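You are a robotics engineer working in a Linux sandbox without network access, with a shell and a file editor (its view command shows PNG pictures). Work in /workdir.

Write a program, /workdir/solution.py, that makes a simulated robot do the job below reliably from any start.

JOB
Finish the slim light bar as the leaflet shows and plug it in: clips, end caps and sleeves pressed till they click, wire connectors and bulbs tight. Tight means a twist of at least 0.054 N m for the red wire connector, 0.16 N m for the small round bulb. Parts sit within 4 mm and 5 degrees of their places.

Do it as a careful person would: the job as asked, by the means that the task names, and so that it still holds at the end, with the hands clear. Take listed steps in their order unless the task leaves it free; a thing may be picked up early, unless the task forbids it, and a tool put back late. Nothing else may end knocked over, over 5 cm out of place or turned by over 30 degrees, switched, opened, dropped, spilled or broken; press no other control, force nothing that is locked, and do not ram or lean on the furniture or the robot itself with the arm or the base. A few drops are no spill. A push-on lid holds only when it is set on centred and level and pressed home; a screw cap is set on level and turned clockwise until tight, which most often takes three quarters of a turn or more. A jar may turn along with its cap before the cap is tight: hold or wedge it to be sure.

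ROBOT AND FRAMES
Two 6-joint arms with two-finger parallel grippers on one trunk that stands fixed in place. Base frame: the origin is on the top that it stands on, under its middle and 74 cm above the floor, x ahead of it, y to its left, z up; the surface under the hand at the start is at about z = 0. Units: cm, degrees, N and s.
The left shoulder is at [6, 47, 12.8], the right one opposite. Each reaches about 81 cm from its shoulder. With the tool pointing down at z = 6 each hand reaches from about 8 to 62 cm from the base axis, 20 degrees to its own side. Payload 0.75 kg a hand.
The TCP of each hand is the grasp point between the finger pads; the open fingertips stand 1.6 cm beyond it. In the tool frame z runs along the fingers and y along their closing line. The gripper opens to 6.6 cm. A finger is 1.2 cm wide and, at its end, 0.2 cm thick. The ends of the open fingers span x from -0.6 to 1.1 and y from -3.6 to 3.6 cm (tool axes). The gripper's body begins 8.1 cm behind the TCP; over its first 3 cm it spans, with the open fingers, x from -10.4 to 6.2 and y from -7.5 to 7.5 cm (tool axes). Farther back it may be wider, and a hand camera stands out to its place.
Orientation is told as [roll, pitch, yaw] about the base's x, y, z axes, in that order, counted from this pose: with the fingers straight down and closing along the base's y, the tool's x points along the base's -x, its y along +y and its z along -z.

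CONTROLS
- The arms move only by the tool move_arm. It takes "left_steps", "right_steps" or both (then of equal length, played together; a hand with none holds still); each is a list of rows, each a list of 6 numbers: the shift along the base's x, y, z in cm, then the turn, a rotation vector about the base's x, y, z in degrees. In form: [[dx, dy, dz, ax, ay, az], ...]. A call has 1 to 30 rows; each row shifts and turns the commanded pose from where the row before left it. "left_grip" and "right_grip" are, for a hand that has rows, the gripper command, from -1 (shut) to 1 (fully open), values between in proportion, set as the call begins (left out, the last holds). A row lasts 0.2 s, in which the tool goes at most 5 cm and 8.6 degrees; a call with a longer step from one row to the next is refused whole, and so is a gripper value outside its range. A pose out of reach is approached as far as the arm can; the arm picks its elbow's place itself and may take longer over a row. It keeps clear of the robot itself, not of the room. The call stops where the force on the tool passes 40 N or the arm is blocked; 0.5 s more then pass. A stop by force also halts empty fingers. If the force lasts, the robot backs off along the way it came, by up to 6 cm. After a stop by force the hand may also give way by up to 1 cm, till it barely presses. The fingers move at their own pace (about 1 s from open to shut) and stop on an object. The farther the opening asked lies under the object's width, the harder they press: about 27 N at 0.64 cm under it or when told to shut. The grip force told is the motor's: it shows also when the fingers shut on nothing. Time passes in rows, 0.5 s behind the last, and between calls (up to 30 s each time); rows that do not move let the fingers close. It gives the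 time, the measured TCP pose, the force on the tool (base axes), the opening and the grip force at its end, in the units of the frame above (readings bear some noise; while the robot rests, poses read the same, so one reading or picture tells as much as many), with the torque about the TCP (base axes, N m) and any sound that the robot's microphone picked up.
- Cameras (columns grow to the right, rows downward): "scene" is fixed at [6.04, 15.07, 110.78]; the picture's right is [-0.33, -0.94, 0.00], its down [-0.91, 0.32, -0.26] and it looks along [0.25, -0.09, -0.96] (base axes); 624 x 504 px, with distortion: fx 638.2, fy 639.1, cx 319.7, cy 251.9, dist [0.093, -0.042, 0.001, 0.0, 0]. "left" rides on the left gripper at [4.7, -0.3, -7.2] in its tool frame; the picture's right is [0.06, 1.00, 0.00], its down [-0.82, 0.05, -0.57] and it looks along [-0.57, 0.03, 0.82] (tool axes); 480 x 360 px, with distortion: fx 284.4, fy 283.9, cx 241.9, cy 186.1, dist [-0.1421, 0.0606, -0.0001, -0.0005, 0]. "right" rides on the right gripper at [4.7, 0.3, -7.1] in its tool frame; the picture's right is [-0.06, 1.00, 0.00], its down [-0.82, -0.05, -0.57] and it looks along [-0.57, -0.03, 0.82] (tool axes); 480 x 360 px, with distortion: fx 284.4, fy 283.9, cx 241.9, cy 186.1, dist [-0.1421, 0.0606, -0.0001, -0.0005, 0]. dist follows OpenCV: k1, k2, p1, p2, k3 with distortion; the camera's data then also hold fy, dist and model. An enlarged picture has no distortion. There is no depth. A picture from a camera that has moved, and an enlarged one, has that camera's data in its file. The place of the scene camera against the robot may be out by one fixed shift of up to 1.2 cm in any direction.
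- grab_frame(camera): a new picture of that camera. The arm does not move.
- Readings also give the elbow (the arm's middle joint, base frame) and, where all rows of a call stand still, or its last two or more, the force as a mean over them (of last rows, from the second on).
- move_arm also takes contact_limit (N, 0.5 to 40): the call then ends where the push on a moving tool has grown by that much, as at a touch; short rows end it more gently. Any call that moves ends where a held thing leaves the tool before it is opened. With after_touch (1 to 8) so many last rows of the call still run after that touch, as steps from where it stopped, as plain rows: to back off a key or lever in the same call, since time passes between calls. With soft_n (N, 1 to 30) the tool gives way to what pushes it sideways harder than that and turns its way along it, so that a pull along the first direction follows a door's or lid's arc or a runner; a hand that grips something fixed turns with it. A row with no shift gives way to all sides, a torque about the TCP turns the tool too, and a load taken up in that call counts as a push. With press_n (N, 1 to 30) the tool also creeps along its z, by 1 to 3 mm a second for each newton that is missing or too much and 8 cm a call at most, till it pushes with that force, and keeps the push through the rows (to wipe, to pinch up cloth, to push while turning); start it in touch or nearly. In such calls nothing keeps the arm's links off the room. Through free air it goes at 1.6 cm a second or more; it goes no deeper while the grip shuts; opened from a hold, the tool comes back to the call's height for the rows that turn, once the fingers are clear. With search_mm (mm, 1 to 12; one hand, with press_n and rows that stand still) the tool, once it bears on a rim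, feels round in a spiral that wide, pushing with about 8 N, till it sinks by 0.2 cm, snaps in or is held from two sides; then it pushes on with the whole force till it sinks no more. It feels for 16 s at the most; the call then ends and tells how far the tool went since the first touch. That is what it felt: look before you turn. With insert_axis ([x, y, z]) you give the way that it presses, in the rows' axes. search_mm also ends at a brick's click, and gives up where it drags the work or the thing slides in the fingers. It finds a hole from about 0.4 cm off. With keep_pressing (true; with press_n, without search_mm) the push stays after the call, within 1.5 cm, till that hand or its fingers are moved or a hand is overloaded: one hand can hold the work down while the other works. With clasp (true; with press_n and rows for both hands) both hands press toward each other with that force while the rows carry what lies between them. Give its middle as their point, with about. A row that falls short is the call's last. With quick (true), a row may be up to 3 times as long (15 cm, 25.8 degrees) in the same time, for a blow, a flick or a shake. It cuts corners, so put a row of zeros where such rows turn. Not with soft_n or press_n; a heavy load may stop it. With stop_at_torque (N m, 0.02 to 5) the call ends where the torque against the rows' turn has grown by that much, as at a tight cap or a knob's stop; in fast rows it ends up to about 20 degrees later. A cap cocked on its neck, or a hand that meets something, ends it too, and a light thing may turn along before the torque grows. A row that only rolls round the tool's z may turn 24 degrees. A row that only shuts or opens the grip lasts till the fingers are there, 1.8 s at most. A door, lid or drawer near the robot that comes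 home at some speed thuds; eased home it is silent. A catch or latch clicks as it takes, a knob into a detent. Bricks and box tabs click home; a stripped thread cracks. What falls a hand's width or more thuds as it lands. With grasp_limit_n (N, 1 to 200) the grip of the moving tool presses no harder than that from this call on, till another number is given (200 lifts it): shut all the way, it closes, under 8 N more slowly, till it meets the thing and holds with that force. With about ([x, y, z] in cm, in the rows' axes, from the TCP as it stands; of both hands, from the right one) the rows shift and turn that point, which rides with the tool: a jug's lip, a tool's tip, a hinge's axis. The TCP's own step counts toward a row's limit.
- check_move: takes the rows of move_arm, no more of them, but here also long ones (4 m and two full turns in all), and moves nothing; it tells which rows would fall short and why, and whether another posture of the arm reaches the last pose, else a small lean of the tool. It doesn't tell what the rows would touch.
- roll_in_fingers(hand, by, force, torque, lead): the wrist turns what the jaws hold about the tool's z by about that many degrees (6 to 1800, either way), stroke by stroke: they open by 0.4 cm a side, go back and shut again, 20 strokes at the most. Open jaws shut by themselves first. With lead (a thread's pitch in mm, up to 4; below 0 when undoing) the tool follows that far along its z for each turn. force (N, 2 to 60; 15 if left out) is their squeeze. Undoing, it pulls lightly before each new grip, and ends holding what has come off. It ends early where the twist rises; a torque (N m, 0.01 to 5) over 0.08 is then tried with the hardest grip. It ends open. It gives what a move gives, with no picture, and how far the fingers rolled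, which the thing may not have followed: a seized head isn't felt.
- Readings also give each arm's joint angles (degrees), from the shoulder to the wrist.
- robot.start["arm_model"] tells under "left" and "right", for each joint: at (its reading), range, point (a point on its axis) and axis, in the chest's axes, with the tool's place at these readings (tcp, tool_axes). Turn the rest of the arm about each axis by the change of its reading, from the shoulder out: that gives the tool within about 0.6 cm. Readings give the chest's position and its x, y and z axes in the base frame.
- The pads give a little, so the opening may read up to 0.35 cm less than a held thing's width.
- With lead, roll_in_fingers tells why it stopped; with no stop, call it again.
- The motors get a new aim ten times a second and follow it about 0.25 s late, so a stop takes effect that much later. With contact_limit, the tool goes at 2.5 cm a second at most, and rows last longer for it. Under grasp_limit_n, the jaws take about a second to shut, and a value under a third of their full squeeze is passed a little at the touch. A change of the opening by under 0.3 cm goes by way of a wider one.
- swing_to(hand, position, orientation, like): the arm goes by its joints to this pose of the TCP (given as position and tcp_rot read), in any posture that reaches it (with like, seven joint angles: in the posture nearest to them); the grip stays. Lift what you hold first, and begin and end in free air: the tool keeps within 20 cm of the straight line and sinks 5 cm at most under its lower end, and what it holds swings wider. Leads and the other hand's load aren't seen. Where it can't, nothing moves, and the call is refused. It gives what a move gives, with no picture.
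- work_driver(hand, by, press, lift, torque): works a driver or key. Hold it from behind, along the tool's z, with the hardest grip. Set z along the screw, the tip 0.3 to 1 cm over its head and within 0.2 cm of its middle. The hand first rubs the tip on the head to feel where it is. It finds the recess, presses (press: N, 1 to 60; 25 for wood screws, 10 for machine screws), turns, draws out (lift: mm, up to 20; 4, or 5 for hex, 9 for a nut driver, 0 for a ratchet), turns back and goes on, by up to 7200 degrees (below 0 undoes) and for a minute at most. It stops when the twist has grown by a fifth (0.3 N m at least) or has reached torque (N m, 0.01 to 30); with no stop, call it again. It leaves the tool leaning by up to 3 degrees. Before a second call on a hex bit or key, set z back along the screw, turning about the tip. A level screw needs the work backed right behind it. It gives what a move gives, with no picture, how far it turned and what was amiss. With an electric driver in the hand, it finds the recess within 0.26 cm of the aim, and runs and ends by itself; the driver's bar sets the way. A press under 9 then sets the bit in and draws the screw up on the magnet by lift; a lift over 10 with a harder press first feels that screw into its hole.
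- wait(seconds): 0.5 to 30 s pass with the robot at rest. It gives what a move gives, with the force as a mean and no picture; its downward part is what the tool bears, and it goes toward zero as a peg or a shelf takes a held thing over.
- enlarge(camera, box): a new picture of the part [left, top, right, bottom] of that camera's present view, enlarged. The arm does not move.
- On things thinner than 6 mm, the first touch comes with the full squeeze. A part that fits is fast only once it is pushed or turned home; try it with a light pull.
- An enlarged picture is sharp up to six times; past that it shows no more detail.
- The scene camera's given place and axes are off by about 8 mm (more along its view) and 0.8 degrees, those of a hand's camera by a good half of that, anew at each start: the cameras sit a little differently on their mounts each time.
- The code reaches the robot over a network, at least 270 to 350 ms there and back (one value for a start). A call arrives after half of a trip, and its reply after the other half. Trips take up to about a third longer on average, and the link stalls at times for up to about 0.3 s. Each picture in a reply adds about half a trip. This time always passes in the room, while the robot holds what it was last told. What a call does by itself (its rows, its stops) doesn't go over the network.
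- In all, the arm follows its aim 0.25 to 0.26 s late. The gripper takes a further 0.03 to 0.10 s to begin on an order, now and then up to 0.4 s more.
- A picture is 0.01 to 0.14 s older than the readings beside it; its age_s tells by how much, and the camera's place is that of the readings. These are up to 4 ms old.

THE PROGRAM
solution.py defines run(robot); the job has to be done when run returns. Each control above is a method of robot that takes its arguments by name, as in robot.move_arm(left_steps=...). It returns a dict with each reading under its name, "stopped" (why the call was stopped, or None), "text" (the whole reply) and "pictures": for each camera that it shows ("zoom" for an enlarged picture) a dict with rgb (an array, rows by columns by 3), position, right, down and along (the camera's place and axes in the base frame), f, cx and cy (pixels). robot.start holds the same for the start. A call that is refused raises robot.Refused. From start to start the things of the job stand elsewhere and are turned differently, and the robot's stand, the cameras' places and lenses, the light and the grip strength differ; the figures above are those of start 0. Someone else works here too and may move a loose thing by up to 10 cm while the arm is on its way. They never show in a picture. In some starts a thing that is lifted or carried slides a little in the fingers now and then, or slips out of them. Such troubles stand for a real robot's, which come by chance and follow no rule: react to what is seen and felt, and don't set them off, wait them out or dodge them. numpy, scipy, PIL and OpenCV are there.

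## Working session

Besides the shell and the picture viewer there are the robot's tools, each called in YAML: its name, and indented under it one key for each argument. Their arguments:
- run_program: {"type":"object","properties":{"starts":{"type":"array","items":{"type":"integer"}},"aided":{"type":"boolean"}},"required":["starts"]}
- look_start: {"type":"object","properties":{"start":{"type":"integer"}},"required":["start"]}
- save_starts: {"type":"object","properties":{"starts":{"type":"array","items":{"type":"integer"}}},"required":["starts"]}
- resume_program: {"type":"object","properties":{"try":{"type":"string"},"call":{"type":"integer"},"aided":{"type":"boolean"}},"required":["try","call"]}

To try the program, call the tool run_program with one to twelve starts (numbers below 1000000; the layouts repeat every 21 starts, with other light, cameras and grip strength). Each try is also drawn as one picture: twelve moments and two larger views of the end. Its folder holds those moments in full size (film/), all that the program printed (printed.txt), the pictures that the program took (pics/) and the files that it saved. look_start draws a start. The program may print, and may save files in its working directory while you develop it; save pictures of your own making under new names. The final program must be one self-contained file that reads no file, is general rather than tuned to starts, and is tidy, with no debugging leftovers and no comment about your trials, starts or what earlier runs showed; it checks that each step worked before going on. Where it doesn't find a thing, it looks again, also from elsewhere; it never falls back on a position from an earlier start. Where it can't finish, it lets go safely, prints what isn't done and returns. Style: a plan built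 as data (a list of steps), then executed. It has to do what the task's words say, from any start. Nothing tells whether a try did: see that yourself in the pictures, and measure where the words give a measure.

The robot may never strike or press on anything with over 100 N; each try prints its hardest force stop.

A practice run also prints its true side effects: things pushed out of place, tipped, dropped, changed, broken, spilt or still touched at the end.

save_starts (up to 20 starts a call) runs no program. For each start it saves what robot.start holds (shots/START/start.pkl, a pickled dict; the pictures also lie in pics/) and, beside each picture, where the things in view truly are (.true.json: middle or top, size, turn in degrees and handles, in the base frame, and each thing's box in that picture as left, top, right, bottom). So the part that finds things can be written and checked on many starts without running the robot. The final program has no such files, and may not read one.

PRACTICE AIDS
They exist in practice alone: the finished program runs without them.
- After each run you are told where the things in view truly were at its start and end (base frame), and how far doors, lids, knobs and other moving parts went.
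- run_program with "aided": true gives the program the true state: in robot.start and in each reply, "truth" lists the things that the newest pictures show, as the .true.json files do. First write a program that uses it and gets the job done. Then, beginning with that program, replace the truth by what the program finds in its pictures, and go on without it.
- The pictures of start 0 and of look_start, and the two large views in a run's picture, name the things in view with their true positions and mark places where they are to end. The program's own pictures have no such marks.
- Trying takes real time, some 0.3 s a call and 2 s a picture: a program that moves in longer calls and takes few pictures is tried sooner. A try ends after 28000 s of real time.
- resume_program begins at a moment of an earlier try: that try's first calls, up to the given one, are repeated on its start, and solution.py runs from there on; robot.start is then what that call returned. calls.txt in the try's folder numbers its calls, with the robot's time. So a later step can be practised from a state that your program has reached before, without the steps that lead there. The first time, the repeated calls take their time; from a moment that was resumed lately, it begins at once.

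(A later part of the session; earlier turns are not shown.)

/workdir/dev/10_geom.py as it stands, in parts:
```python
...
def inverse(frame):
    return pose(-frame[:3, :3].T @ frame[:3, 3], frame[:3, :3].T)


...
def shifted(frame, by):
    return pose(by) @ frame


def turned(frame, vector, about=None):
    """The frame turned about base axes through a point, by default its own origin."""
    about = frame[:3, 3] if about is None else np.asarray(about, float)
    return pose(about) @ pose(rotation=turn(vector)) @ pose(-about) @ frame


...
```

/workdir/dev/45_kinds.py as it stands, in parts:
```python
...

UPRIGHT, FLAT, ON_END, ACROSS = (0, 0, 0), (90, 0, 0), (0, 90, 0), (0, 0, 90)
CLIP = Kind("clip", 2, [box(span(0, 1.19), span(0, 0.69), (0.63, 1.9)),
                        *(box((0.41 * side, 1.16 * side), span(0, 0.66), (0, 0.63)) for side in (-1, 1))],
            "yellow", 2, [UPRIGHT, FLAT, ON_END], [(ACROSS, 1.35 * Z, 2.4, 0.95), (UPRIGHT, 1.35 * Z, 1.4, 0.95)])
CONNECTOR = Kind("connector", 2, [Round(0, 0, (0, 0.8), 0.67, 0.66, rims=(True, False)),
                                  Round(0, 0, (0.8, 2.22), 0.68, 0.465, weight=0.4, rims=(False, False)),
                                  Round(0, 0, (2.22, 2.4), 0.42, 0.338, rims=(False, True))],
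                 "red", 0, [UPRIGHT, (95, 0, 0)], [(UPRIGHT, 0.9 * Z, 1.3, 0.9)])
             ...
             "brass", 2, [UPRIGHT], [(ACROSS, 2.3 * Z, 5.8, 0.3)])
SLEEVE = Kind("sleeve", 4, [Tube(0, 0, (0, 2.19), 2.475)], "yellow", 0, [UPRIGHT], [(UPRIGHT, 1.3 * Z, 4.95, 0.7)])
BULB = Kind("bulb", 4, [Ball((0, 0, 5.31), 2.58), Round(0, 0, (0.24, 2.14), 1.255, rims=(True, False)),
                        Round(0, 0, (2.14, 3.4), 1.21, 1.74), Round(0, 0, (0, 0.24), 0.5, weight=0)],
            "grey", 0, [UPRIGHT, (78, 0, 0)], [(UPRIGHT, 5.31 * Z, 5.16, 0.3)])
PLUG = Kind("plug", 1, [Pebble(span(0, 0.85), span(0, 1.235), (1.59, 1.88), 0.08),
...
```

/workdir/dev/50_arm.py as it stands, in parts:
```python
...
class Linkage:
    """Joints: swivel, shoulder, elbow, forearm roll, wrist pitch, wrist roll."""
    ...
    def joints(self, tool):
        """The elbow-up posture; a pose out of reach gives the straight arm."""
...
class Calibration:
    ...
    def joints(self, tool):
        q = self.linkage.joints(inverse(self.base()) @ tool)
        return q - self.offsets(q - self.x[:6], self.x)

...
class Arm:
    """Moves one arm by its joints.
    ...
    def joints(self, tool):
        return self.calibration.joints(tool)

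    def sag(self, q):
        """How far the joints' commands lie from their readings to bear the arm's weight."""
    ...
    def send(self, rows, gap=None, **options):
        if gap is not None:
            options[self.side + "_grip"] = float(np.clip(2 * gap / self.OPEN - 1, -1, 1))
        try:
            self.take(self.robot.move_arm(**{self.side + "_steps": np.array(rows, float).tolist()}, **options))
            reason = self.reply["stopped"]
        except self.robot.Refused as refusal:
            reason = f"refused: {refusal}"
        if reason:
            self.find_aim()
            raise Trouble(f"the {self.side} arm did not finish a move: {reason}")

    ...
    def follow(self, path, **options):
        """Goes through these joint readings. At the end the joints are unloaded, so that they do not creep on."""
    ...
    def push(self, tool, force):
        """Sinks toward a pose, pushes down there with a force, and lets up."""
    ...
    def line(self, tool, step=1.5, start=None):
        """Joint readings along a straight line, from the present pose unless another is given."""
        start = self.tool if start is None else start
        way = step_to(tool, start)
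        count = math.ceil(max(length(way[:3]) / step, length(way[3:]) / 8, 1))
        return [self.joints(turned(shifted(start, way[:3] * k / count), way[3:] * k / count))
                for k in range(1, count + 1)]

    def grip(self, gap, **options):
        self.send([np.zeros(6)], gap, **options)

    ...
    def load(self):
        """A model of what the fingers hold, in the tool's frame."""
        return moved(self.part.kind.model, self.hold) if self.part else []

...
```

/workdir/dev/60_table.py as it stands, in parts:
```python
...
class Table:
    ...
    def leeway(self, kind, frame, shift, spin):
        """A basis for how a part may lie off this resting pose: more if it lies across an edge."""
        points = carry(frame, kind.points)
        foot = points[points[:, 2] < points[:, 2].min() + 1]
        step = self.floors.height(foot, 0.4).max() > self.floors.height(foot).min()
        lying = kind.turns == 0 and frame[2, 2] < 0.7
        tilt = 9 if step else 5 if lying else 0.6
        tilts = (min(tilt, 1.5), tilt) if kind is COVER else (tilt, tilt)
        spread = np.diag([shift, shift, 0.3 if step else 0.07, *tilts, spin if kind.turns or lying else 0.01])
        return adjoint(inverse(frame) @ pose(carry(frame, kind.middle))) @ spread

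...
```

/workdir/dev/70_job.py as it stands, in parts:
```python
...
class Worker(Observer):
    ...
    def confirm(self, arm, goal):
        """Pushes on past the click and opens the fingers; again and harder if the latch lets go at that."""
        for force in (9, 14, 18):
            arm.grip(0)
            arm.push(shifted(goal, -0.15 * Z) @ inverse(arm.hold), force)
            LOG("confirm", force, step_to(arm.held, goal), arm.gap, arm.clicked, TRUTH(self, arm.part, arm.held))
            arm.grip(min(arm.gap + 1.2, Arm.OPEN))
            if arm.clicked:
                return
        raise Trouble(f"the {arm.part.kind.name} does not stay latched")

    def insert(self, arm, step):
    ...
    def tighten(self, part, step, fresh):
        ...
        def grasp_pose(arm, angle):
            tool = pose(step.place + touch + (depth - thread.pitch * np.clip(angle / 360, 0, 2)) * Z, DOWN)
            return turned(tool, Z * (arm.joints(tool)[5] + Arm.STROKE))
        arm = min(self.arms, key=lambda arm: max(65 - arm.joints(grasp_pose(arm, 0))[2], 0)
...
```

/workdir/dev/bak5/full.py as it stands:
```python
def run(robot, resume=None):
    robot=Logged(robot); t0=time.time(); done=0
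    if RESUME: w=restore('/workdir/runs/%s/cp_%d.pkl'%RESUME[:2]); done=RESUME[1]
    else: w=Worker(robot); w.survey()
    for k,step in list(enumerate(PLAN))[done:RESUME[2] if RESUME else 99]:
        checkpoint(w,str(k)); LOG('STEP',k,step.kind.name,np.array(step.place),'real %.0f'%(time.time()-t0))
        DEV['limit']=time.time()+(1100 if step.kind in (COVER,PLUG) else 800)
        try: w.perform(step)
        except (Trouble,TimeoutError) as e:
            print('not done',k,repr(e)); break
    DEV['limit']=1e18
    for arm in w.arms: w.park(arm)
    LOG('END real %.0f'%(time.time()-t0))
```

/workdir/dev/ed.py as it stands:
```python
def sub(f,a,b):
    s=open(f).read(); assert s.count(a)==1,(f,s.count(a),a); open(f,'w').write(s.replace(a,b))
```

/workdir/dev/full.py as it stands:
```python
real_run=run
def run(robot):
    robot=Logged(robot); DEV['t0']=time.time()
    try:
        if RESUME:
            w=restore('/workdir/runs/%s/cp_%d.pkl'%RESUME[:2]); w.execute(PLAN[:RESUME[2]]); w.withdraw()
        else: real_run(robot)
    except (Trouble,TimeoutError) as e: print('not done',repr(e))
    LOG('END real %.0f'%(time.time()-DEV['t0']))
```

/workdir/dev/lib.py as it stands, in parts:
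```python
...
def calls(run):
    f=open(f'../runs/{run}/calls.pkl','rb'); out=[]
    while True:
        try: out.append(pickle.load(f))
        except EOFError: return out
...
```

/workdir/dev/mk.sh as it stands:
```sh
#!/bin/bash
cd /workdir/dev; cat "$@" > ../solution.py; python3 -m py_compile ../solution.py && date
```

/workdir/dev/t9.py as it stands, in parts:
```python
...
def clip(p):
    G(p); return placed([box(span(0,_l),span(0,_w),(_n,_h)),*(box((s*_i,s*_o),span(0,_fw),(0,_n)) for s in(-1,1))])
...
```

```bash
cd /workdir/dev; mkdir -p bak6; cp [0-9]*.py devrun.py full.py bak6/; cat t55.py; python3 t55.py 047_start26 047_start27 047_start29 047_start31 2>&1 | head -90; python3 - <<'E'
import pickle,glob
f=open('/workdir/runs/047_start26/calls.pkl','rb'); s=pickle.load(f)[2]
print(s['arm_model']['left']['range'])
E
```

```text
exec(open('lib.py').read())
# all confirm events: state at the opening, and whether it popped
for run in sys.argv[1:]:
    C=calls(run); log=[l for l in open(f'../runs/{run}/log.txt')]; kind=''
    for l in log:
        w=l.split()
        if len(w)>4 and w[2]=='STEP': kind=w[4]
        if len(w)>3 and w[2]=='confirm':
            i=int(w[0]); side='left' if 'left_steps' in C[i][1] else 'right'
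            P=[np.array(C[k][2][side+'_position']) for k in range(i-2,i+3)]; F=[np.array(C[k][2][side+'_force']) for k in range(i-2,i+3)]
            H=[(C[k][2].get('heard') or '-')[:4] for k in range(i-2,i+3)]
            R=read_pose(C[i][2],side)[:3,:3]
            z=float(l.split('[')[1].split()[2].strip(']'))
            print(run[-7:],i,'%-6s'%kind[:6],w[3],'z%5.2f'%z,' '.join('%-4s'%h for h in H),'regrip',P[1]-P[0],'F',F[2]@R,'open dP',(P[3]-P[2])@R,'F',F[3]@R)
start26 51 clip   9 z 0.18 snap -    pop  -    -    regrip [0. 0. 0.] F [ 15.92 -10.85   3.24] open dP [-0.01  0.03 -0.08] F [ 3.27 -2.48  2.11]
start26 54 clip   14 z 0.13 -    -    snap -    -    regrip [0. 0. 0.] F [ 9.75 -7.46  5.07] open dP [ 0.01 -0.   -0.  ] F [ 3.33 -2.29  1.28]
start26 99 clip   9 z-0.07 snap -    -    -    -    regrip [0. 0. 0.] F [-3.48 -5.61 -3.34] open dP [-0.03 -0.02 -0.  ] F [-0.61 -2.07 -0.7 ]
start26 243 end    9 z-0.14 snap -    -    -    -    regrip [0.   0.   0.01] F [1.72 0.78 1.07] open dP [ 0.03 -0.02 -0.  ] F [-3.48 -4.17  0.14]
start26 273 end    9 z-0.13 snap -    -    -    -    regrip [0. 0. 0.] F [0.81 1.57 5.77] open dP [-0.04 -0.05 -0.01] F [-1.03  1.03  3.28]
start26 344 sleeve 9 z 0.03 snap -    pop  -    snap regrip [0. 0. 0.] F [ 5.42 -0.59  3.83] open dP [ 0.    0.01 -0.03] F [4.47 0.34 1.59]
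start26 347 sleeve 14 z 0.07 -    snap -    -    -    regrip [ 0.   -0.01  0.02] F [ 3.2  -2.35  3.24] open dP [-0.01  0.01 -0.02] F [ 7.41 -0.22  2.1 ]
start26 381 sleeve 9 z 0.11 snap -    -    -    -    regrip [0. 0. 0.] F [10.76  1.46 -1.76] open dP [-0.14  0.09 -0.04] F [ 6.94  1.02 -0.15]
start26 414 sleeve 9 z 0.05 snap -    -    -    -    regrip [0.   0.   0.01] F [12.97  0.83  5.11] open dP [-0.06 -0.02 -0.08] F [9.7  0.81 2.15]
start26 457 sleeve 9 z 0.05 snap -    -    -    -    regrip [0. 0. 0.] F [-4.8  -0.55 -5.43] open dP [-0.06  0.   -0.  ] F [-3.74 -1.22 -1.6 ]
start26 718 plug   9 z 0.04 snap -    -    -    -    regrip [0. 0. 0.] F [-4.07  2.3  -7.33] open dP [ 0.01 -0.    0.01] F [-3.79  1.91 -4.36]
start27 49 clip   9 z-0.10 snap -    -    -    -    regrip [0. 0. 0.] F [-8.59  3.93 -0.4 ] open dP [-0.    0.   -0.01] F [-4.35  2.17  0.92]
start27 93 clip   9 z-0.04 snap -    -    pop  -    regrip [ 0.   -0.01  0.01] F [1.44 1.85 2.34] open dP [0.02 0.03 0.  ] F [-1.2  -1.64 -0.61]
start27 96 clip   14 z-0.03 pop  -    snap -    -    regrip [0.01 0.   0.01] F [ 3.64  4.4  -0.47] open dP [-0.01 -0.01 -0.  ] F [-3.32 -4.2  -0.81]
start27 261 end    9 z-0.14 snap -    -    -    -    regrip [0.   0.   0.01] F [-0.86  0.54  0.25] open dP [ 0.02 -0.03 -0.02] F [ 0.62 -0.03  2.98]
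start27 365 end    9 z-0.17 snap -    -    -    -    regrip [0. 0. 0.] F [0.15 0.99 7.33] open dP [ 0.03 -0.02 -0.01] F [-3.2  -5.29  0.55]
start27 442 sleeve 9 z 0.03 snap -    -    -    -    regrip [-0.01  0.    0.  ] F [ 0.82 -0.02  0.97] open dP [0. 0. 0.] F [ 0.23 -1.16  1.84]
start27 474 sleeve 9 z-0.43 snap -    -    pop  -    regrip [-0.01  0.    0.01] F [5.76 0.05 6.56] open dP [ 0.05 -0.09 -0.04] F [-8.3   0.04  2.26]
start27 477 sleeve 14 z-0.45 pop  -    snap -    -    regrip [-0.09  0.03  0.19] F [-21.37  -0.42   1.87] open dP [-0.01 -0.02 -0.01] F [-16.96  -1.44   3.36]
start27 512 sleeve 9 z-0.45 snap -    -    pop  -    regrip [0. 0. 0.] F [-2.55  0.13  5.57] open dP [ 0.04  0.   -0.05] F [3.95 0.58 3.7 ]
start27 515 sleeve 14 z-0.44 pop  -    snap pop  -    regrip [-0.01 -0.04  0.03] F [3.79 0.74 0.89] open dP [ 0.01 -0.01 -0.03] F [-10.91  -1.44  -0.27]
start27 518 sleeve 18 z-0.41 pop  -    snap pop  -    regrip [-0.01 -0.01  0.06] F [5.39 0.68 1.98] open dP [ 0.08  0.01 -0.04] F [-2.95  0.19  2.33]
start27 557 sleeve 9 z-0.57 snap pop  snap pop  -    regrip [-0.05 -0.03  0.01] F [-3.84 -0.39  4.82] open dP [ 0.02 -0.01 -0.05] F [-1.71 -0.13  3.22]
start27 560 sleeve 14 z-0.56 pop  -    snap -    -    regrip [ 0.01 -0.02  0.04] F [4.09 0.34 0.21] open dP [ 0.02  0.   -0.03] F [6.21 0.14 5.15]
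start27 589 sleeve 9 z-0.12 snap -    -    pop  -    regrip [0. 0. 0.] F [-0.29 -0.73  6.21] open dP [ 0.18 -0.04 -0.  ] F [-3.28 -0.06  2.04]
start27 592 sleeve 14 z-0.18 pop  -    snap -    -    regrip [0.   0.   0.03] F [-0.48 -0.5   0.07] open dP [-0.02 -0.01 -0.01] F [-7.51  0.04  1.76]
start27 858 plug   9 z 0.08 snap -    -    -    -    regrip [0.   0.01 0.  ] F [ 0.21  1.66 -3.34] open dP [-0.01  0.01  0.  ] F [-0.21  1.14 -1.3 ]
start29 56 clip   9 z-0.13 snap -    -    -    -    regrip [0. 0. 0.] F [-18.28  11.27  -0.89] open dP [ 0.   -0.01  0.  ] F [-1.09 -0.52  0.07]
start29 100 clip   9 z-0.11 snap -    -    -    -    regrip [0. 0. 0.] F [ 0.6   1.12 -0.87] open dP [-0.    0.   -0.01] F [-1.4  -1.21  0.68]
start29 249 end    9 z-0.15 snap -    -    -    -    regrip [-0.01  0.    0.  ] F [2.88 1.5  7.06] open dP [0.02 0.   0.  ] F [ 0.13  0.91 -0.27]
start29 277 end    9 z-0.15 snap -    -    -    -    regrip [0. 0. 0.] F [ 0.48 -2.2  -0.24] open dP [-0.03  0.03 -0.01] F [ 0.6  -0.49 -1.01]
start29 352 sleeve 9 z-0.24 snap -    -    -    -    regrip [0. 0. 0.] F [-3.73  0.52  3.25] open dP [ 0.01  0.01 -0.02] F [ 6.35 -0.72  2.58]
start29 382 sleeve 9 z-0.25 snap -    -    pop  snap regrip [0. 0. 0.] F [-7.89  0.84  4.96] open dP [-0.    0.04 -0.02] F [-4.23  0.33  2.17]
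start29 385 sleeve 14 z-0.06 pop  snap pop  -    -    regrip [ 0.   -0.09  0.09] F [ 9.46  0.49 -2.05] open dP [0.04 0.01 0.15] F [-8.92 -0.29 -0.17]
start29 388 sleeve 18 z-0.24 -    -    -    -    -    regrip [-0.01  0.    0.  ] F [-14.53  -0.6   -2.27] open dP [-0.03  0.38  0.  ] F [-15.49   0.45  -1.88]
start29 425 sleeve 9 z 0.05 snap -    -    -    -    regrip [ 0.    0.   -0.01] F [-12.98  -0.08  -8.29] open dP [0. 0. 0.] F [-7.32 -0.18 -0.88]
start29 456 sleeve 9 z-0.30 snap -    -    -    -    regrip [0. 0. 0.] F [5.14 0.21 7.09] open dP [ 0.02 -0.    0.  ] F [6.63 0.44 2.12]
start29 485 sleeve 9 z-0.24 snap -    -    -    -    regrip [0. 0. 0.] F [2.63 0.73 1.36] open dP [-0.01  0.02 -0.01] F [ 1.51  1.69 -0.45]
start29 746 plug   9 z 0.01 snap -    -    -    -    regrip [0. 0. 0.] F [-4.59  1.89 -8.3 ] open dP [ 0.01  0.   -0.01] F [ 1.05 -0.9   0.65]
start31 45 clip   9 z-0.06 snap -    -    -    -    regrip [0. 0. 0.] F [-6.13  3.82 -0.47] open dP [0. 0. 0.] F [-4.5   3.02 -0.98]
start31 89 clip   9 z-0.12 snap -    -    pop  -    regrip [0.   0.   0.01] F [5.96 4.57 7.68] open dP [-0.06 -0.1  -0.07] F [-7.74 -7.29 -0.64]
start31 92 clip   14 z-0.17 pop  -    snap -    -    regrip [-0.07  0.02  0.02] F [1.82 2.36 0.76] open dP [ 0.03 -0.05 -0.02] F [1.64 1.38 3.35]
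start31 227 end    9 z-0.18 snap -    -    -    -    regrip [0.   0.   0.01] F [-0.39 -2.    1.2 ] open dP [ 0.01 -0.01 -0.01] F [-0.03 -1.59  2.11]
start31 255 end    9 z-0.16 snap -    -    -    -    regrip [ 0.   -0.01  0.  ] F [-0.2  -1.6   0.16] open dP [ 0.03 -0.03 -0.01] F [-0.2  -0.72  1.09]
start31 350 sleeve 9 z 0.01 snap -    -    -    -    regrip [0.   0.   0.01] F [-2.49  0.7  -2.01] open dP [0. 0. 0.] F [-3.16 -0.99 -0.09]
start31 380 sleeve 9 z 0.04 snap -    -    -    -    regrip [0. 0. 0.] F [-17.15   1.34  -0.02] open dP [-0.11  0.01 -0.  ] F [-14.25   0.9    4.9 ]
start31 407 sleeve 9 z 0.08 snap -    -    -    -    regrip [-0.01 -0.01  0.  ] F [14.61 -0.36  7.14] open dP [-0.05 -0.02  0.03] F [-13.05  -0.02  -2.58]
start31 436 sleeve 9 z 0.10 snap -    -    -    -    regrip [ 0.   -0.04 -0.01] F [ 0.72 -1.42 -2.56] open dP [-0.    0.   -0.01] F [ 0.47 -0.19 -1.38]
[[-175.0, 175.0], [-104.0, 70.0], [0.0, 0.0], [2.0, 178.0], [-175.0, 175.0], [-105.0, 126.0], [-175.0, 175.0]]
```

```bash
cd /workdir/runs; for r in 047_start27 047_start29; do awk '$1>=400 && $1<=600 || FILENAME~/29/ && $1>=330 && $1<=490' $r/log.txt | grep -E "STEP|push|confirm|felt|gripped|poised" | cut -c1-150; done | head -120
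```

```text
400 969s    gripped 4.9 21.1 [-0.04  0.03 -0.01  0.02  0.21 -0.19]
419 1021s    gripped 4.87 20.4 [ 0.02 -0.01 -0.11 -0.02  0.25  0.17]
427 1034s poised [-0.01 -0.05  2.47  0.26 -0.03  0.03] [-48.22  17.17  91.17   3.74  69.72  -1.62]
428 1038s push 0 [-0.05  0.04  1.94 -0.16  0.1  -0.02] [-1.8  1.2 -2.9] False
429 1038s felt [-0.06  0.05  1.96 -0.1   0.1   0.  ]
430 1041s push 0 [ 0.    0.    1.49 -0.23 -0.05  0.05] [-0.8  0.5 -1.5] False
431 1041s felt [-0.01 -0.02  1.47 -0.1  -0.07  0.02]
432 1044s push 0 [-0.01  0.01  1.   -0.17 -0.16 -0.03] [-0.5  0.  -1.6] False
433 1044s felt [-0.02  0.    1.01 -0.17 -0.29  0.06]
434 1047s push 0 [-0.03  0.02  0.52 -0.02 -0.16  0.09] [ 3.7 -5.6  0.3] False
435 1047s felt [ 0.02  0.01  0.48  0.04 -0.26  0.07]
436 1051s push 0 [ 0.04 -0.01  0.18 -0.31 -0.19  0.1 ] [-2.5  1.9 -4.1] False
437 1051s felt [ 0.02  0.    0.2  -0.46 -0.22  0.05]
438 1054s push 0 [ 0.02  0.    0.15 -0.39 -0.15  0.05] [-2.8  2.8 -2.4] False
439 1054s felt [ 0.02  0.    0.15 -0.37 -0.09  0.01]
440 1057s push 4 [ 0.02  0.01  0.04 -0.08 -0.23  0.03] [ 3.2 -3.5 -2. ] True
442 1060s confirm 9 [ 0.01  0.    0.03 -0.29 -0.02  0.12] 4.83 True true-est [-0.11  0.04  0.07] yaw -167.0/-44.9 tilt 1.0/0.3
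445 1065s STEP 8 sleeve [0.   5.75 5.7 ] try 0 real 1082
453 1086s    gripped 4.88 20.5 [ 0.05  0.02  0.09 -0.03 -0.22 -0.16]
461 1100s poised [-0.03 -0.06  2.45 -0.22  0.01  0.21] [60.01 42.92 49.09 -2.67 75.76 -0.31]
462 1104s push 0 [-0.04  0.    1.79 -0.16  0.33 -0.17] [ -6.7 -12.2  -6.5] False
463 1104s felt [-0.07 -0.03  1.81 -0.23  0.4  -0.16]
464 1107s push 0 [ 0.07  0.06  1.46  0.14 -0.17  0.09] [-1.2 -3.7 -0.8] False
465 1107s felt [ 0.07  0.11  1.46  0.18 -0.15  0.1 ]
466 1110s push 0 [-0.02  0.14  1.1   0.28  0.01  0.21] [-3.3 -6.7 -2.4] False
467 1110s felt [ 0.    0.05  1.13 -0.09  0.01  0.17]
468 1114s push 0 [ 0.05  0.01  1.    0.3  -0.11 -0.05] [2.9 3.9 1.4] False
469 1114s felt [ 0.04  0.08  0.99  0.27 -0.04 -0.01]
470 1117s push 4 [ 0.02  0.03  0.17 -0.13  0.08 -0.07] [ 1.5  2.1 -2.1] False
471 1117s felt [ 0.01  0.06  0.22 -0.52  0.15 -0.07]
472 1120s push 4 [ 0.07  0.12  0.04  0.01  0.06 -0.18] [-1.4 -0.6 -2.7] True
474 1124s confirm 9 [ 0.05  0.08 -0.43  0.06  0.11  0.1 ] 4.88 True true-est [-0.05 -0.03  0.54] yaw 41.0/60.1 tilt 0.0/0.1
477 1130s confirm 14 [ 0.02  0.04 -0.45 -0.12  0.24 -0.19] 4.92 True true-est [-0.02  0.01  0.56] yaw 42.0/59.8 tilt 0.0/0.3
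480 1134s STEP 9 sleeve [ 0.   -5.75  5.7 ] try 0 real 1152
487 1150s    gripped 4.87 21.1 [ 0.04  0.02 -0.07  0.14  0.1   0.12]
495 1162s poised [ 0.01 -0.01  2.46 -0.04  0.08 -0.12] [53.43 32.24 67.21 -3.09 83.4  -6.62]
496 1166s push 0 [ 0.09  0.07  1.99  0.13 -0.04  0.03] [ 6.9 10.4  2.2] False
497 1166s felt [ 0.08  0.06  2.01  0.09 -0.    0.04]
498 1169s push 0 [ 0.01 -0.04  1.61 -0.13  0.02 -0.08] [-8.  -9.9 -5.5] False
499 1169s felt [ 0.01 -0.07  1.61 -0.06 -0.05 -0.02]
500 1172s push 0 [-0.    0.05  1.23  0.07 -0.02 -0.06] [-0.9 -0.1 -1.8] False
501 1172s felt [-0.01  0.05  1.23  0.01 -0.04 -0.09]
502 1175s push 0 [ 0.06  0.06  0.83  0.01 -0.05 -0.12] [6.1 9.6 2. ] False
503 1175s felt [-0.    0.04  0.81 -0.26  0.11 -0.2 ]
504 1178s push 0 [-0.01  0.    0.55  0.1   0.09  0.15] [1.  1.4 0.6] False
505 1178s felt [ 0.06  0.04  0.53  0.13 -0.01  0.2 ]
506 1182s push 0 [ 0.08  0.05  0.17 -0.01 -0.04  0.08] [6.2 8.4 2.2] False
507 1182s felt [ 0.06  0.04  0.16  0.05 -0.05  0.11]
508 1185s push 0 [ 0.06  0.04  0.13  0.13 -0.11  0.1 ] [5.  6.2 1.1] False
509 1185s felt [ 0.04  0.03  0.14  0.08 -0.09  0.09]
510 1188s push 4 [-0.01 -0.01 -0.   -0.09  0.01  0.09] [ 5.9  6.1 -0.4] True
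512 1191s confirm 9 [-0.01  0.   -0.45 -0.13  0.16 -0.24] 4.87 True true-est [0.   0.04 0.56] yaw -49.0/59.8 tilt 0.0/0.2
515 1197s confirm 14 [-0.02 -0.04 -0.44 -0.3   0.26 -0.13] 4.88 True true-est [0.02 0.09 0.54] yaw -49.0/59.9 tilt 0.0/0.4
518 1203s confirm 18 [-0.01 -0.02 -0.41 -0.21  0.19  0.07] 4.87 True true-est [0.   0.07 0.51] yaw -49.0/60.1 tilt 0.0/0.3
531 1228s STEP 9 sleeve [ 0.   -5.75  5.7 ] try 1 real 1265
538 1241s    gripped 4.9 20.7 [ 0.12 -0.    0.17  0.13 -0.11 -0.  ]
546 1253s poised [ 0.01  0.11  2.43  0.1   0.03 -0.04] [53.47 32.17 66.87 -3.03 83.32 -6.58]
547 1257s push 0 [ 0.02 -0.03  1.87 -0.09 -0.09 -0.08] [2.  3.  0.8] False
548 1257s felt [ 0.02 -0.05  1.93 -0.06 -0.19  0.01]
549 1260s push 0 [-0.1  -0.05  1.19 -0.08  0.16  0.05] [-1.8 -1.6 -3.2] False
550 1260s felt [-0.11 -0.08  1.23 -0.09  0.31  0.01]
551 1263s push 0 [-0.02 -0.01  0.65 -0.11  0.09 -0.13] [ 4.4  5.1 -0.2] False
552 1263s felt [-0.02 -0.01  0.65 -0.09  0.12 -0.04]
553 1266s push 0 [ 0.03 -0.03  0.16 -0.14  0.02  0.02] [5.3 6.1 0.6] False
554 1266s felt [ 0.01 -0.04  0.17 -0.13 -0.03 -0.03]
555 1269s push 0 [ 0.01 -0.01  0.09 -0.05 -0.08 -0.04] [-6.1 -9.6 -8.7] True
557 1273s confirm 9 [-0.03  0.02 -0.57 -0.21  0.25 -0.17] 4.9 True true-est [-0.08  0.03  0.57] yaw -48.0/59.8 tilt 0.0/0.3
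560 1279s confirm 14 [-0.01 -0.02 -0.56 -0.34  0.21 -0.06] 4.88 True true-est [0.   0.06 0.66] yaw -48.0/59.9 tilt 0.0/0.4
563 1284s STEP 10 sleeve [  0.   -17.25   5.7 ] try 0 real 1326
570 1298s    gripped 4.91 21.0 [ 0.05  0.09  0.06  0.11 -0.27 -0.07]
578 1311s poised [-0.03  0.07  2.42  0.11  0.31  0.02] [ 43.85  10.9  101.18  -3.12  62.63  -1.11]
579 1314s push 0 [-0.06 -0.05  1.78 -0.33  0.18  0.04] [ 0.  -0.5 -4.1] False
580 1314s felt [-0.09 -0.07  1.83 -0.25  0.15 -0.  ]
581 1317s push 0 [-0.08 -0.05  1.33 -0.06  0.06 -0.05] [ 1.7  0.9 -1.8] False
582 1317s felt [-0.08 -0.07  1.36 -0.2   0.03 -0.03]
583 1320s push 0 [-0.03 -0.02  0.99  0.   -0.2   0.02] [2.9 2.1 0.1] False
584 1320s felt [-0.06 -0.05  0.98 -0.   -0.1   0.02]
585 1324s push 0 [-0.07 -0.05  0.45 -0.3   0.18 -0.  ] [-3.2 -2.8 -3.4] False
586 1324s felt [-0.03 -0.03  0.5  -0.22  0.12  0.01]
587 1327s push 0 [ 0.   -0.    0.11 -0.16  0.03  0.07] [7.4 6.4 3.5] True
589 1331s confirm 9 [-0.    0.01 -0.12  0.11 -0.27  0.13] 4.91 True true-est [0.01 0.04 0.23] yaw 176.0/45.1 tilt 0.0/0.3
592 1336s confirm 14 [-0.1  -0.14 -0.18 -0.17  0.31 -0.12] 4.89 True true-est [-0.    0.19  0.28] yaw 175.0/44.9 tilt 0.0/0.3
595 1341s STEP 11 bulb [  0.   -17.25   6.2 ] try 0 real 1390
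331 781s    gripped 4.93 22.0 [ 0.11 -0.    0.03 -0.03 -0.19  0.05]
339 794s poised [ 0.01 -0.04  2.63 -0.1  -0.18 -0.02] [-45.95  18.39  89.21   0.38  73.41  -1.96]
340 797s push 0 [-0.02 -0.09  2.08  0.04  0.25 -0.01] [ 2.5 -2.7 -0.5] False
341 797s felt [-0.01 -0.12  2.06  0.02  0.16 -0.01]
342 801s push 0 [ 0.06 -0.08  1.45  0.09  0.23  0.1 ] [ 2.  -1.7 -0.7] False
343 801s felt [ 0.04 -0.08  1.43  0.16  0.16  0.04]
344 804s push 0 [-0.03 -0.03  0.93 -0.12  0.14 -0.04] [-2.1  1.5 -2.1] False
345 804s felt [-0.02 -0.03  0.88 -0.06  0.05 -0.01]
346 807s push 0 [ 0.05 -0.03  0.35  0.01  0.11 -0.  ] [ 1.9 -1.5 -1.9] False
347 807s felt [ 0.02 -0.03  0.34  0.29  0.34 -0.05]
348 811s push 0 [-0.   -0.09  0.08 -0.05  0.12 -0.04] [ 2.3 -1.  -0.5] False
349 811s felt [ 0.03 -0.06  0.09  0.34 -0.01  0.02]
350 814s push 4 [ 0.03  0.02 -0.07 -0.01  0.18  0.03] [ 3.4 -1.9 -0.5] True
352 817s confirm 9 [ 0.03 -0.03 -0.24 -0.01 -0.1   0.13] 4.91 True true-est [-0.03  0.08  0.35] yaw -136.0/-44.9 tilt 0.0/0.1
355 823s STEP 8 sleeve [0.   5.75 5.7 ] try 0 real 861
363 845s    gripped 4.86 21.4 [ 0.03  0.01 -0.07  0.12 -0.05  0.07]
371 860s poised [-0.03 -0.03  2.81  0.14 -0.11 -0.13] [59.24 45.65 43.    1.04 81.15 -0.32]
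372 863s push 0 [ 0.02  0.04  2.7   0.36 -0.12 -0.11] [-10.8 -17.4  -5.2] False
373 863s felt [ 0.04  0.05  2.61  0.27 -0.12 -0.11]
374 866s push 0 [ 0.02  0.05  2.5   0.18 -0.07 -0.01] [2.  3.4 1.2] False
375 866s felt [-0.    0.11  2.48  0.4  -0.02 -0.03]
376 870s push 4 [-0.13 -0.08  1.36 -0.74  0.42  0.04] [-5.8 -8.7 -6.3] False
377 870s felt [-0.12 -0.16  1.4  -0.61  0.42  0.01]
378 873s push 4 [-0.03 -0.05  0.14 -0.48  0.23 -0.09] [-3.6 -7.2 -7.1] False
379 873s felt [-0.04 -0.03  0.18 -0.78  0.19 -0.06]
380 876s push 4 [ 0.02  0.03  0.11 -0.02  0.09  0.  ] [ 8.9 14.8  8.6] True
382 880s confirm 9 [ 0.01  0.05 -0.25 -0.02  0.09 -0.19] 4.84 True true-est [-0.01  0.    0.36] yaw -43.0/59.8 tilt 0.0/0.1
385 886s confirm 14 [-0.01 -0.03 -0.06 -0.11  0.14  0.  ] 4.84 False true-est [0.01 0.08 0.27] yaw -43.0/60.0 tilt 0.0/0.2
388 892s confirm 18 [-0.01 -0.01 -0.24 -0.3   0.02  0.07] 4.85 False true-est [0.   0.06 0.45] yaw -42.0/60.1 tilt 0.0/0.3
401 920s STEP 8 sleeve [0.   5.75 5.7 ] try 1 real 964
408 935s    gripped 4.86 22.3 [-0.   -0.09 -0.02  0.07  0.01 -0.09]
416 950s poised [-0.02 -0.03  2.37 -0.16 -0.01  0.28] [59.16 47.21 41.27  1.19 82.63 -0.69]
417 953s push 0 [-0.02  0.04  1.91  0.07 -0.02 -0.09] [-10.1 -17.1  -6.8] False
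418 953s felt [ 0.    0.01  1.56  0.06  0.1  -0.09]
419 957s push 0 [-0.04  0.15  1.35  0.27 -0.14 -0.1 ] [ 6.9 11.7  4.7] False
420 957s felt [-0.02  0.13  1.32  0.25 -0.07 -0.04]
421 960s push 0 [ 0.05  0.01  0.81  0.03 -0.05 -0.05] [ -8.6 -16.7  -6.4] False
```

```bash
cd /workdir/runs; for r in $(ls -d 0[2-4]*); do [ -f $r/log.txt ] && echo "$r confirm=$(grep -c ' confirm ' $r/log.txt) snap=$(grep -c 'snap' $r/log.txt) pop=$(grep -c "pop" $r/log.txt)"; done | grep -v "snap=0"
```

```text
020_start0 confirm=0 snap=1 pop=0
021_start0 confirm=0 snap=2 pop=0
028_start0 confirm=0 snap=3 pop=0
032_start0 confirm=0 snap=1 pop=0
033_start0 confirm=0 snap=6 pop=3
033_start2 confirm=0 snap=5 pop=3
036_start1 confirm=0 snap=11 pop=3
036_start3 confirm=0 snap=9 pop=0
036_start4 confirm=0 snap=10 pop=3
036_start9 confirm=0 snap=9 pop=1
041_start1 confirm=13 snap=13 pop=4
041_start16 confirm=9 snap=12 pop=3
041_start4 confirm=4 snap=8 pop=4
041_start7 confirm=10 snap=10 pop=1
046_start4 confirm=1 snap=3 pop=2
047_start26 confirm=11 snap=11 pop=2
047_start27 confirm=16 snap=17 pop=8
047_start29 confirm=12 snap=11 pop=2
047_start31 confirm=9 snap=9 pop=1
```

```bash
cd /workdir/runs; for r in 033_start0 036_start1 036_start4 036_start9; do echo == $r; grep -E "STEP|snap|pop|push.*True|TROUBLE|open|tug|pull" $r/log.txt | cut -c1-140; done | head -130
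```

```text
== 033_start0
27 68s STEP 0 clip [0.   0.   2.33] real 100
51 148s       >> move_arm {'heard': 'snap'}
51 148s push 9 [-0.01  0.08 -0.12  0.14 -0.02 -0.09] [-7.  11.8 -8.8] True
53 152s STEP 1 clip [  0.   -21.21   2.33] real 202
95 252s       >> move_arm {'heard': 'snap'}
95 252s push 4 [ 0.04 -0.05 -0.08 -0.04 -0.1  -0.14] [-2.5 -1.3 -1.7] True
97 257s STEP 2 connector [ 0.  11.5  3.4] real 344
196 495s STEP 3 connector [  0.  -11.5   3.4] real 728
274 653s STEP 4 end cap [ 0.   24.15  2.33] real 1002
297 702s       >> move_arm {'heard': 'snap'}
297 702s push 4 [-0.02 -0.02 -0.09 -0.18 -0.05 -0.13] [-2.1  2.3 -4.3] True
299 706s STEP 5 end cap [  0.   -24.15   2.33] real 1083
322 754s       >> move_arm {'heard': 'snap'}
322 754s push 4 [-0.04 -0.   -0.11  0.08 -0.14  0.05] [-3.8 -4.  -7.6] True
324 758s STEP 6 cover [0.   0.   2.09] real 1164
361 828s STEP 7 sleeve [ 0.   17.25  5.7 ] real 1271
406 939s       >> move_arm {'heard': 'snap'}
406 939s push 4 [ 0.03 -0.02  0.07 -0.13 -0.02  0.43] [ 0.1  1.8 -1.5] True
407 940s       >> move_arm {'heard': 'pop'}
408 942s STEP 8 sleeve [0.   5.75 5.7 ] real 1431
437 1003s       >> move_arm {'heard': 'snap'}
437 1003s push 9 [ 0.01  0.07  0.05  0.12 -0.08  0.03] [ 6.7 11.1  2.7] True
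438 1005s       >> move_arm {'heard': 'pop'}
439 1007s STEP 9 sleeve [ 0.   -5.75  5.7 ] real 1532
532 1177s TROUBLE the sleeve did not go home
620 1369s TROUBLE the sleeve did not go home
683 1487s TROUBLE the sleeve did not go home
748 1609s TROUBLE the sleeve did not go home
811 1729s TROUBLE the sleeve did not go home
874 1849s TROUBLE the sleeve did not go home
939 1976s TROUBLE the sleeve did not go home
999 2094s       >> move_arm {'heard': 'pop'}
1004 2102s TROUBLE the sleeve did not go home
== 036_start1
27 66s STEP 0 clip [0.   0.   2.33] real 131
46 136s       >> move_arm {'heard': 'snap'}
46 136s push 0 [ 0.02 -0.03 -0.03 -0.1   0.02  0.11] [  9.4 -20.   -1.9] True
47 137s       >> move_arm {'heard': 'pop'}
48 139s TROUBLE the clip sprang out again
53 155s TROUBLE the clip is not where it was
103 294s       >> move_arm {'heard': 'snap'}
142 353s TROUBLE the clip did not go home
205 461s TROUBLE the clip did not go home
268 572s TROUBLE the clip did not go home
331 682s TROUBLE the clip did not go home
343 707s STEP 1 clip [  0.   -21.21   2.33] real 1016
383 793s       >> move_arm {'heard': 'snap'}
383 793s push 4 [ 0.01 -0.   -0.08  0.07 -0.    0.18] [0.5 0.1 2.8] True
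385 796s STEP 2 connector [ 0.  11.5  3.4] real 1111
437 922s STEP 3 connector [  0.  -11.5   3.4] real 1253
486 1039s STEP 4 end cap [ 0.   24.15  2.33] real 1389
509 1087s       >> move_arm {'heard': 'snap'}
509 1087s push 4 [ 0.01  0.01 -0.14 -0.01  0.01 -0.13] [ 0.5 -1.2 -0.1] True
511 1091s STEP 5 end cap [  0.   -24.15   2.33] real 1442
536 1146s       >> move_arm {'heard': 'snap'}
536 1146s push 4 [-0.06 -0.05 -0.2  -0.08  0.23 -0.21] [ 5.9  9.3 -1.4] True
538 1149s STEP 6 cover [0.   0.   2.09] real 1498
575 1214s STEP 7 sleeve [ 0.   17.25  5.7 ] real 1572
604 1280s       >> move_arm {'heard': 'snap'}
604 1280s push 4 [ 0.06 -0.    0.12  0.11 -0.28  0.26] [ 0.5  0.9 -6.2] True
605 1281s       >> move_arm {'heard': 'pop'}
606 1283s TROUBLE the sleeve sprang out again
617 1320s       >> move_arm {'heard': 'snap'}
618 1322s       >> move_arm {'heard': 'pop'}
636 1351s       >> move_arm {'heard': 'snap'}
636 1351s push 4 [-0.01 -0.1  -0.01 -0.12  0.06  0.29] [ 5.6 -8.5  1.1] True
638 1354s STEP 8 sleeve [0.   5.75 5.7 ] real 1727
665 1409s       >> move_arm {'heard': 'snap'}
665 1409s push 9 [ 0.04 -0.01 -0.06 -0.   -0.04  0.29] [ 0.2  0.5 -1.2] True
667 1412s STEP 9 sleeve [ 0.   -5.75  5.7 ] real 1798
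693 1460s       >> move_arm {'heard': 'snap'}
693 1460s push 4 [ 0.03  0.   -0.1   0.09 -0.11  0.06] [ 0.3  2.5 -2.4] True
695 1463s STEP 10 sleeve [  0.   -17.25   5.7 ] real 1861
719 1506s       >> move_arm {'heard': 'snap'}
719 1506s push 0 [ 0.04 -0.02  0.08  0.1  -0.1  -0.25] [ 0.   1.4 -2.2] True
721 1510s STEP 11 bulb [  0.   -17.25   6.2 ] real 1908
772 1627s STEP 12 bulb [ 0.   -5.75  6.2 ] real 2030
825 1747s STEP 13 bulb [0.   5.75 6.2 ] real 2188
881 1880s STEP 14 bulb [ 0.   17.25  6.2 ] real 2367
941 2010s STEP 15 plug [  0.4  -31.82   3.48] real 2537
941 2010s TROUBLE no way was found to bring the plug to its place
943 2016s TROUBLE no way was found to bring the plug to its place
943 2016s TROUBLE no way was found to bring the plug to its place
943 2016s TROUBLE no way was found to bring the plug to its place
943 2016s TROUBLE no way was found to bring the plug to its place
943 2016s TROUBLE no way was found to bring the plug to its place
== 036_start4
27 66s STEP 0 clip [0.   0.   2.33] real 130
49 141s       >> move_arm {'heard': 'snap'}
49 141s push 4 [ 0.02  0.08 -0.12  0.25 -0.07 -0.19] [ 5.3 -9.5  0.7] True
51 144s STEP 1 clip [  0.   -21.21   2.33] real 212
91 235s       >> move_arm {'heard': 'snap'}
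91 235s push 4 [ 0.02  0.04 -0.09  0.22 -0.06 -0.03] [-0.5 -1.7 -3.8] True
93 239s STEP 2 connector [ 0.  11.5  3.4] real 325
140 348s STEP 3 connector [  0.  -11.5   3.4] real 466
189 465s STEP 4 end cap [ 0.   24.15  2.33] real 601
214 513s       >> move_arm {'heard': 'snap'}
214 513s push 4 [-0.02  0.01 -0.15 -0.11  0.01 -0.02] [ 0.1 -0.1 -5.7] True
216 516s STEP 5 end cap [  0.   -24.15   2.33] real 660
239 563s       >> move_arm {'heard': 'snap'}
239 563s push 4 [-0.02  0.03 -0.11 -0.03 -0.    0.11] [0.8 0.8 2.6] True
241 566s STEP 6 cover [0.   0.   2.09] real 724
271 620s       >> move_arm {'heard': 'pop'}
276 628s STEP 7 sleeve [ 0.   17.25  5.7 ] real 807
280 644s TROUBLE the sleeve is not where it was
327 760s       >> move_arm {'heard': 'snap'}
327 760s push 0 [-0.    0.    0.03 -0.05  0.03  0.06] [-3.   3.3 -0.9] True
329 763s STEP 8 sleeve [0.   5.75 5.7 ] real 978
364 834s       >> move_arm {'stopped': 'stopped in row 12 (right hand): the force on the tool passed its limit at 40 N (the readings are fro
364 834s push 24 [-0.06 -0.13 -0.11 -0.19  0.14 -0.  ] [-5.  -8.7 -2.7] True
366 838s STEP 9 sleeve [ 0.   -5.75  5.7 ] real 1089
390 883s       >> move_arm {'heard': 'snap'}
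390 883s push 0 [-0.01  0.    0.03  0.09 -0.   -0.01] [-5.1 -7.9 -8.6] True
391 885s       >> move_arm {'heard': 'pop'}
392 887s TROUBLE the sleeve sprang out again
396 895s TROUBLE the sleeve is not where it was
406 918s TROUBLE the sleeve is not where it was
416 941s TROUBLE the sleeve is not where it was
431 976s       >> move_arm {'heard': 'snap'}
432 978s       >> move_arm {'heard': 'pop'}
448 1004s       >> move_arm {'heard': 'snap'}
448 1004s push 0 [ 0.01 -0.01  0.04  0.08  0.21  0.02] [-4.8 -6.8 -3.5] True
450 1008s STEP 10 sleeve [  0.   -17.25   5.7 ] real 1279
472 1050s       >> move_arm {'heard': 'snap'}
472 1050s push 0 [-0.01 -0.04  0.11 -0.14  0.19 -0.01] [-3.2 -3.3 -1. ] True
474 1053s STEP 11 bulb [  0.   -17.25   6.2 ] real 1340
549 1235s STEP 12 bulb [ 0.   -5.75  6.2 ] real 1520
630 1410s STEP 13 bulb [0.   5.75 6.2 ] real 1674
702 1568s TROUBLE the bulb did not get tight
```

```bash
cd /workdir/dev; python3 - <<'E'
from ed import sub
sub('50_arm.py','''        return self.calibration.joints(tool)

    def sag''','''        return np.clip(self.calibration.joints(tool), Linkage.LOWER + 1, Linkage.UPPER - 1)

    def sag''')
sub('50_arm.py','''            reason = self.reply["stopped"]
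''','''            reason = self.reply["stopped"] or next((key for key in self.reply if "out of reach" in key), None)
''')
sub('70_job.py','''            return turned(tool, Z * (arm.joints(tool)[5] + Arm.STROKE))''','''            return turned(tool, Z * (arm.calibration.joints(tool)[5] + Arm.STROKE))''')
sub('70_job.py','''        for force in (9, 14, 18):
            arm.grip(0)
            arm.push(shifted(goal, -0.15 * Z) @ inverse(arm.hold), force)
''','''        tool = goal @ inverse(arm.hold)
        for force in (6, 9, 14, 18):
            arm.grip(0)
            arm.push(shifted(tool, -0.15 * Z), force)
''')
sub('70_job.py','''            if arm.clicked:
                return
        raise''','''            if arm.clicked:
                return
            arm.follow(arm.line(shifted(tool, 0.1 * Z), 0.2))  # the push may have slid the fingers down
        raise''')
sub('45_kinds.py','[(UPRIGHT, 1.3 * Z, 4.95, 0.7)]','[(UPRIGHT, 1.4 * Z, 4.95, 0.8)]')
sub('45_kinds.py','''[(UPRIGHT, 5.31 * Z, 5.16, 0.3)])''','''[(PEERING, 5.31 * Z, 5.16, 0.3)])''')
sub('45_kinds.py','''(0, 0, 90)
CLIP''','''(0, 0, 90)
PEERING = (0, -20, 0)  # the camera then sees past a bulb's globe to its screw
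CLIP''')
sub('60_table.py','''        tilt = 9 if step else 5 if lying else 0.6
''','''        slender = kind in (BULB, CONNECTOR) and not lying  # it would fall over if it leant
        tilt = 9 if step and not slender else 5 if lying else 0.6
''')
E
python3 t54.py 047_start31 047_start27 | cut -c1-400 | head; cat t54.py; cat 10_geom.py 40_models.py
```

```text
047_start31 711 30 left hand out of reach, appr row 3 (row 3: joint 5 at its end (1 is at the shoulder); short by 1.6 cm and 0.0 degrees)
047_start31 713 30 left hand out of reach, appr row 2 (row 2: joint 5 at its end (1 is at the shoulder); short by 1.6 cm and 0.0 degrees)
047_start31 715 28 left hand out of reach, appr row 2 (row 2: joint 5 at its end (1 is at the shoulder); short by 2.3 cm and 0.0 degrees)
047_start31 716 28 left hand out of reach, appr row 2 (row 2: joint 5 at its end (1 is at the shoulder); short by 1.9 cm and 0.0 degrees)
047_start27 310 30 right hand out of reach, app row 11 (row 11: joint 5 at its end (1 is at the shoulder); short by 1.2 cm and 1.0 degrees)
exec(open('lib.py').read())
import collections
for run in sys.argv[1:]:
    C=calls(run)
    for i,(n,kw,r) in enumerate(C[1:],1):
        for k,v in r.items():
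            if k.startswith(('left ','right ')) and 'joints allow' not in k and v: print(run,i,len(kw.get('left_steps') or kw.get('right_steps') or []),k[:28],str(v)[:170])


# ---------------------------------------------------------------- poses

X, Y, Z = np.eye(3)
DOWN = np.diag([-1.0, 1.0, -1.0])  # the tool's axes with the fingers down, closing along y


def turn(vector):
    return cv2.Rodrigues(np.radians(np.asarray(vector, float)))[0]


def turn_y(angle):
    c, s = math.cos(math.radians(angle)), math.sin(math.radians(angle))
    return np.array([[c, 0, s], [0, 1, 0], [-s, 0, c]])


def turn_z(angle):
    c, s = math.cos(math.radians(angle)), math.sin(math.radians(angle))
    return np.array([[c, -s, 0], [s, c, 0], [0, 0, 1]])


def turn_of(rotation):
    return Rotation.from_matrix(rotation[:3, :3]).as_rotvec(degrees=True)


def pose(place=(0, 0, 0), rotation=None):
    result = np.eye(4)
    result[:3, 3] = place
    if rotation is not None:
        result[:3, :3] = rotation
    return result


def inverse(frame):
    return pose(-frame[:3, :3].T @ frame[:3, 3], frame[:3, :3].T)


def carry(frame, points):
    return np.asarray(points, float) @ frame[:3, :3].T + frame[:3, 3]


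def motion(six):
    """The pose of a shift and a rotation vector."""
    return pose(six[:3], turn(six[3:]))


def six_of(frame):
    return np.r_[frame[:3, 3], turn_of(frame)]


def shifted(frame, by):
    return pose(by) @ frame


def turned(frame, vector, about=None):
    """The frame turned about base axes through a point, by default its own origin."""
    about = frame[:3, 3] if about is None else np.asarray(about, float)
    return pose(about) @ pose(rotation=turn(vector)) @ pose(-about) @ frame


def step_to(goal, start):
    """The shift and the turn, both in outer axes, that lead from one pose to another."""
    return np.r_[goal[:3, 3] - start[:3, 3], turn_of(goal[:3, :3] @ start[:3, :3].T)]


def adjoint(frame):
    """Maps a small motion told in the frame's own axes to the same motion told outside it."""
    rotation, place = frame[:3, :3], frame[:3, 3]
    lever = np.cross(place, rotation.T).T * math.pi / 180
    return np.block([[rotation, lever], [np.zeros((3, 3)), rotation]])


def length(vector):
    return float(np.linalg.norm(vector))


def unit(vectors):
    vectors = np.asarray(vectors, float)
    return vectors / np.maximum(np.linalg.norm(vectors, axis=-1, keepdims=True), 1e-9)


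def angle_between(a, b):
    return math.degrees(math.acos(np.clip(unit(a) @ unit(b), -1, 1)))


def aligning(a, b):
    """The smallest rotation vector that takes direction a to direction b."""
    return unit(np.cross(a, b)) * angle_between(a, b)


def heading(vector):
    return math.degrees(math.atan2(vector[1], vector[0]))


def wrapped(angle, period=360):
    return (angle + period / 2) % period - period / 2


# ---------------------------------------------------------------- the kit and the fingers

# The bar's frame lies on the table under the channel's middle; y runs along it, away from the outlet.
BOARD_TOP, PLINTH_TOP, PLATE_TOP, SEAT_TOP, SOCKET_TOP, OUTLET_TOP = 0.92, 2.09, 2.33, 2.77, 7.9, 5.08
SOCKETS = (17.25, 5.75, -5.75, -17.25)
SEATS = (0.0, -21.21)
WIRES = (11.5, -11.5)
ENDS = (24.15, -24.15)
OUTLET = np.array([0.4, -31.82, OUTLET_TOP])
RINGS = (2.2, 10.5, 18.8, 27.1)


def span(middle, half):
    return middle - half, middle + half


BOARD = [box((-14.46, 15.45), (-39.96, 35.92), (0, BOARD_TOP)),
         *(Round(9.99, y, (BOARD_TOP, 2.29), 1.89) for y in RINGS),
         *(Mark([(9.99, y, 2.29)], 1.36) for y in RINGS)]
FRAME = [box(span(0, 3.38), (-35, 26.18), (BOARD_TOP, PLINTH_TOP)),
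         box(span(OUTLET[0], 2.66), span(OUTLET[1], 2.66), (PLINTH_TOP, OUTLET_TOP)),
         rectangle(span(OUTLET[0], 1.8), span(OUTLET[1], 1.8), OUTLET_TOP, 2),
         Mark([OUTLET - 1.085 * X], 0.22, 2),
         *(rectangle(span(OUTLET[0], 0.385), span(OUTLET[1] + y, 0.115), OUTLET_TOP, 2) for y in (-0.635, 0.635)),
         *(Round(0, y, (PLATE_TOP, SOCKET_TOP), 1.685, weight=2) for y in SOCKETS),
         *(Mark([(0, y, SOCKET_TOP)], 1.48, 2) for y in SOCKETS)]
CHANNEL = [rectangle(span(0, 2.53), span(0, 24.98), PLATE_TOP, 0.5),
           *(box(span(x, 0.05), span(0, 23.05), (PLATE_TOP, 3.05), 0) for x in (-2.53, 2.53)),
           *(Round(x, y, (PLATE_TOP, 3.32), 0.295) for x in (-1.7, 1.7) for y in ENDS),
           *(box(span(x, 0.125), span(y, 1.03), (PLATE_TOP, SEAT_TOP)) for x in (-1.362, 1.362) for y in SEATS),
           *(box(span(x, 0.36), span(y + d, 0.133), (PLATE_TOP, SEAT_TOP))
             for x in (-0.875, 0.875) for y in SEATS for d in (-0.896, 0.896))]

# A finger in the tool's frame, with the gripper shut.
FINGER = np.array([(0.84, 0, 1.55), (0.84, 0.15, 1.55), (-0.15, 0, 1.55), (-0.15, 0.15, 1.55),
                   (1.95, 0.56, -4.1), (1.95, 2.71, -4.1), (-2.2, 0.56, -4.1), (-2.2, 2.71, -4.1)])
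PAD_X = 0.3  # the pads' middle lies so far toward the camera
FINGERS = {side: Solid(FINGER * (1, side, 1)) for side in (-1, 1)}
KNUCKLES = {side: box((-3, 2.75), (0.56 * side, 3.6 * side), (-6.5, -4.1), 0) for side in (-1, 1)}


def fingers(gap):
    return [(part[side], pose((0, side * gap / 2, 0))) for side in (-1, 1) for part in (FINGERS, KNUCKLES)]


def finger_outline(gap):
    """The fingers' edges that stand against the background in the hand's camera."""
    lines = [FINGER[[1, 5]], FINGER[[0, 2, 6]]]
    return placed([Mark((line + (0, gap / 2, 0)) * (1, side, 1)) for line in lines for side in (-1, 1)])


BODY = np.vstack([solid.skin for solid in (box((-3.6, 3.6), (-7.5, 7.5), (-11.1, -8.1)),
                                           box((-10.4, 6.2), (-3.2, 3.2), (-13, -8.1)),
                                           box((3.2, 6.2), (-2.2, 2.2), (-8.1, -6.9)),
                                           box((-4, 4), (-4, 4), (-23, -11)))])
SIGHT = np.linspace((4.7, 0, -7.2), (1.8, 0, -0.5), 10)  # the way from the camera toward the fingertips


@lru_cache(maxsize=50)
def hand_points(gap):
    return np.vstack([BODY] + [carry(frame, solid.skin) for solid, frame in fingers(gap)])
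```

```bash
cd /workdir/dev; cat res.py; ./mk.sh [0-9]*.py devrun.py res.py full.py
```

```text
RESUME=None
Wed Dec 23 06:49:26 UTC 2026
```

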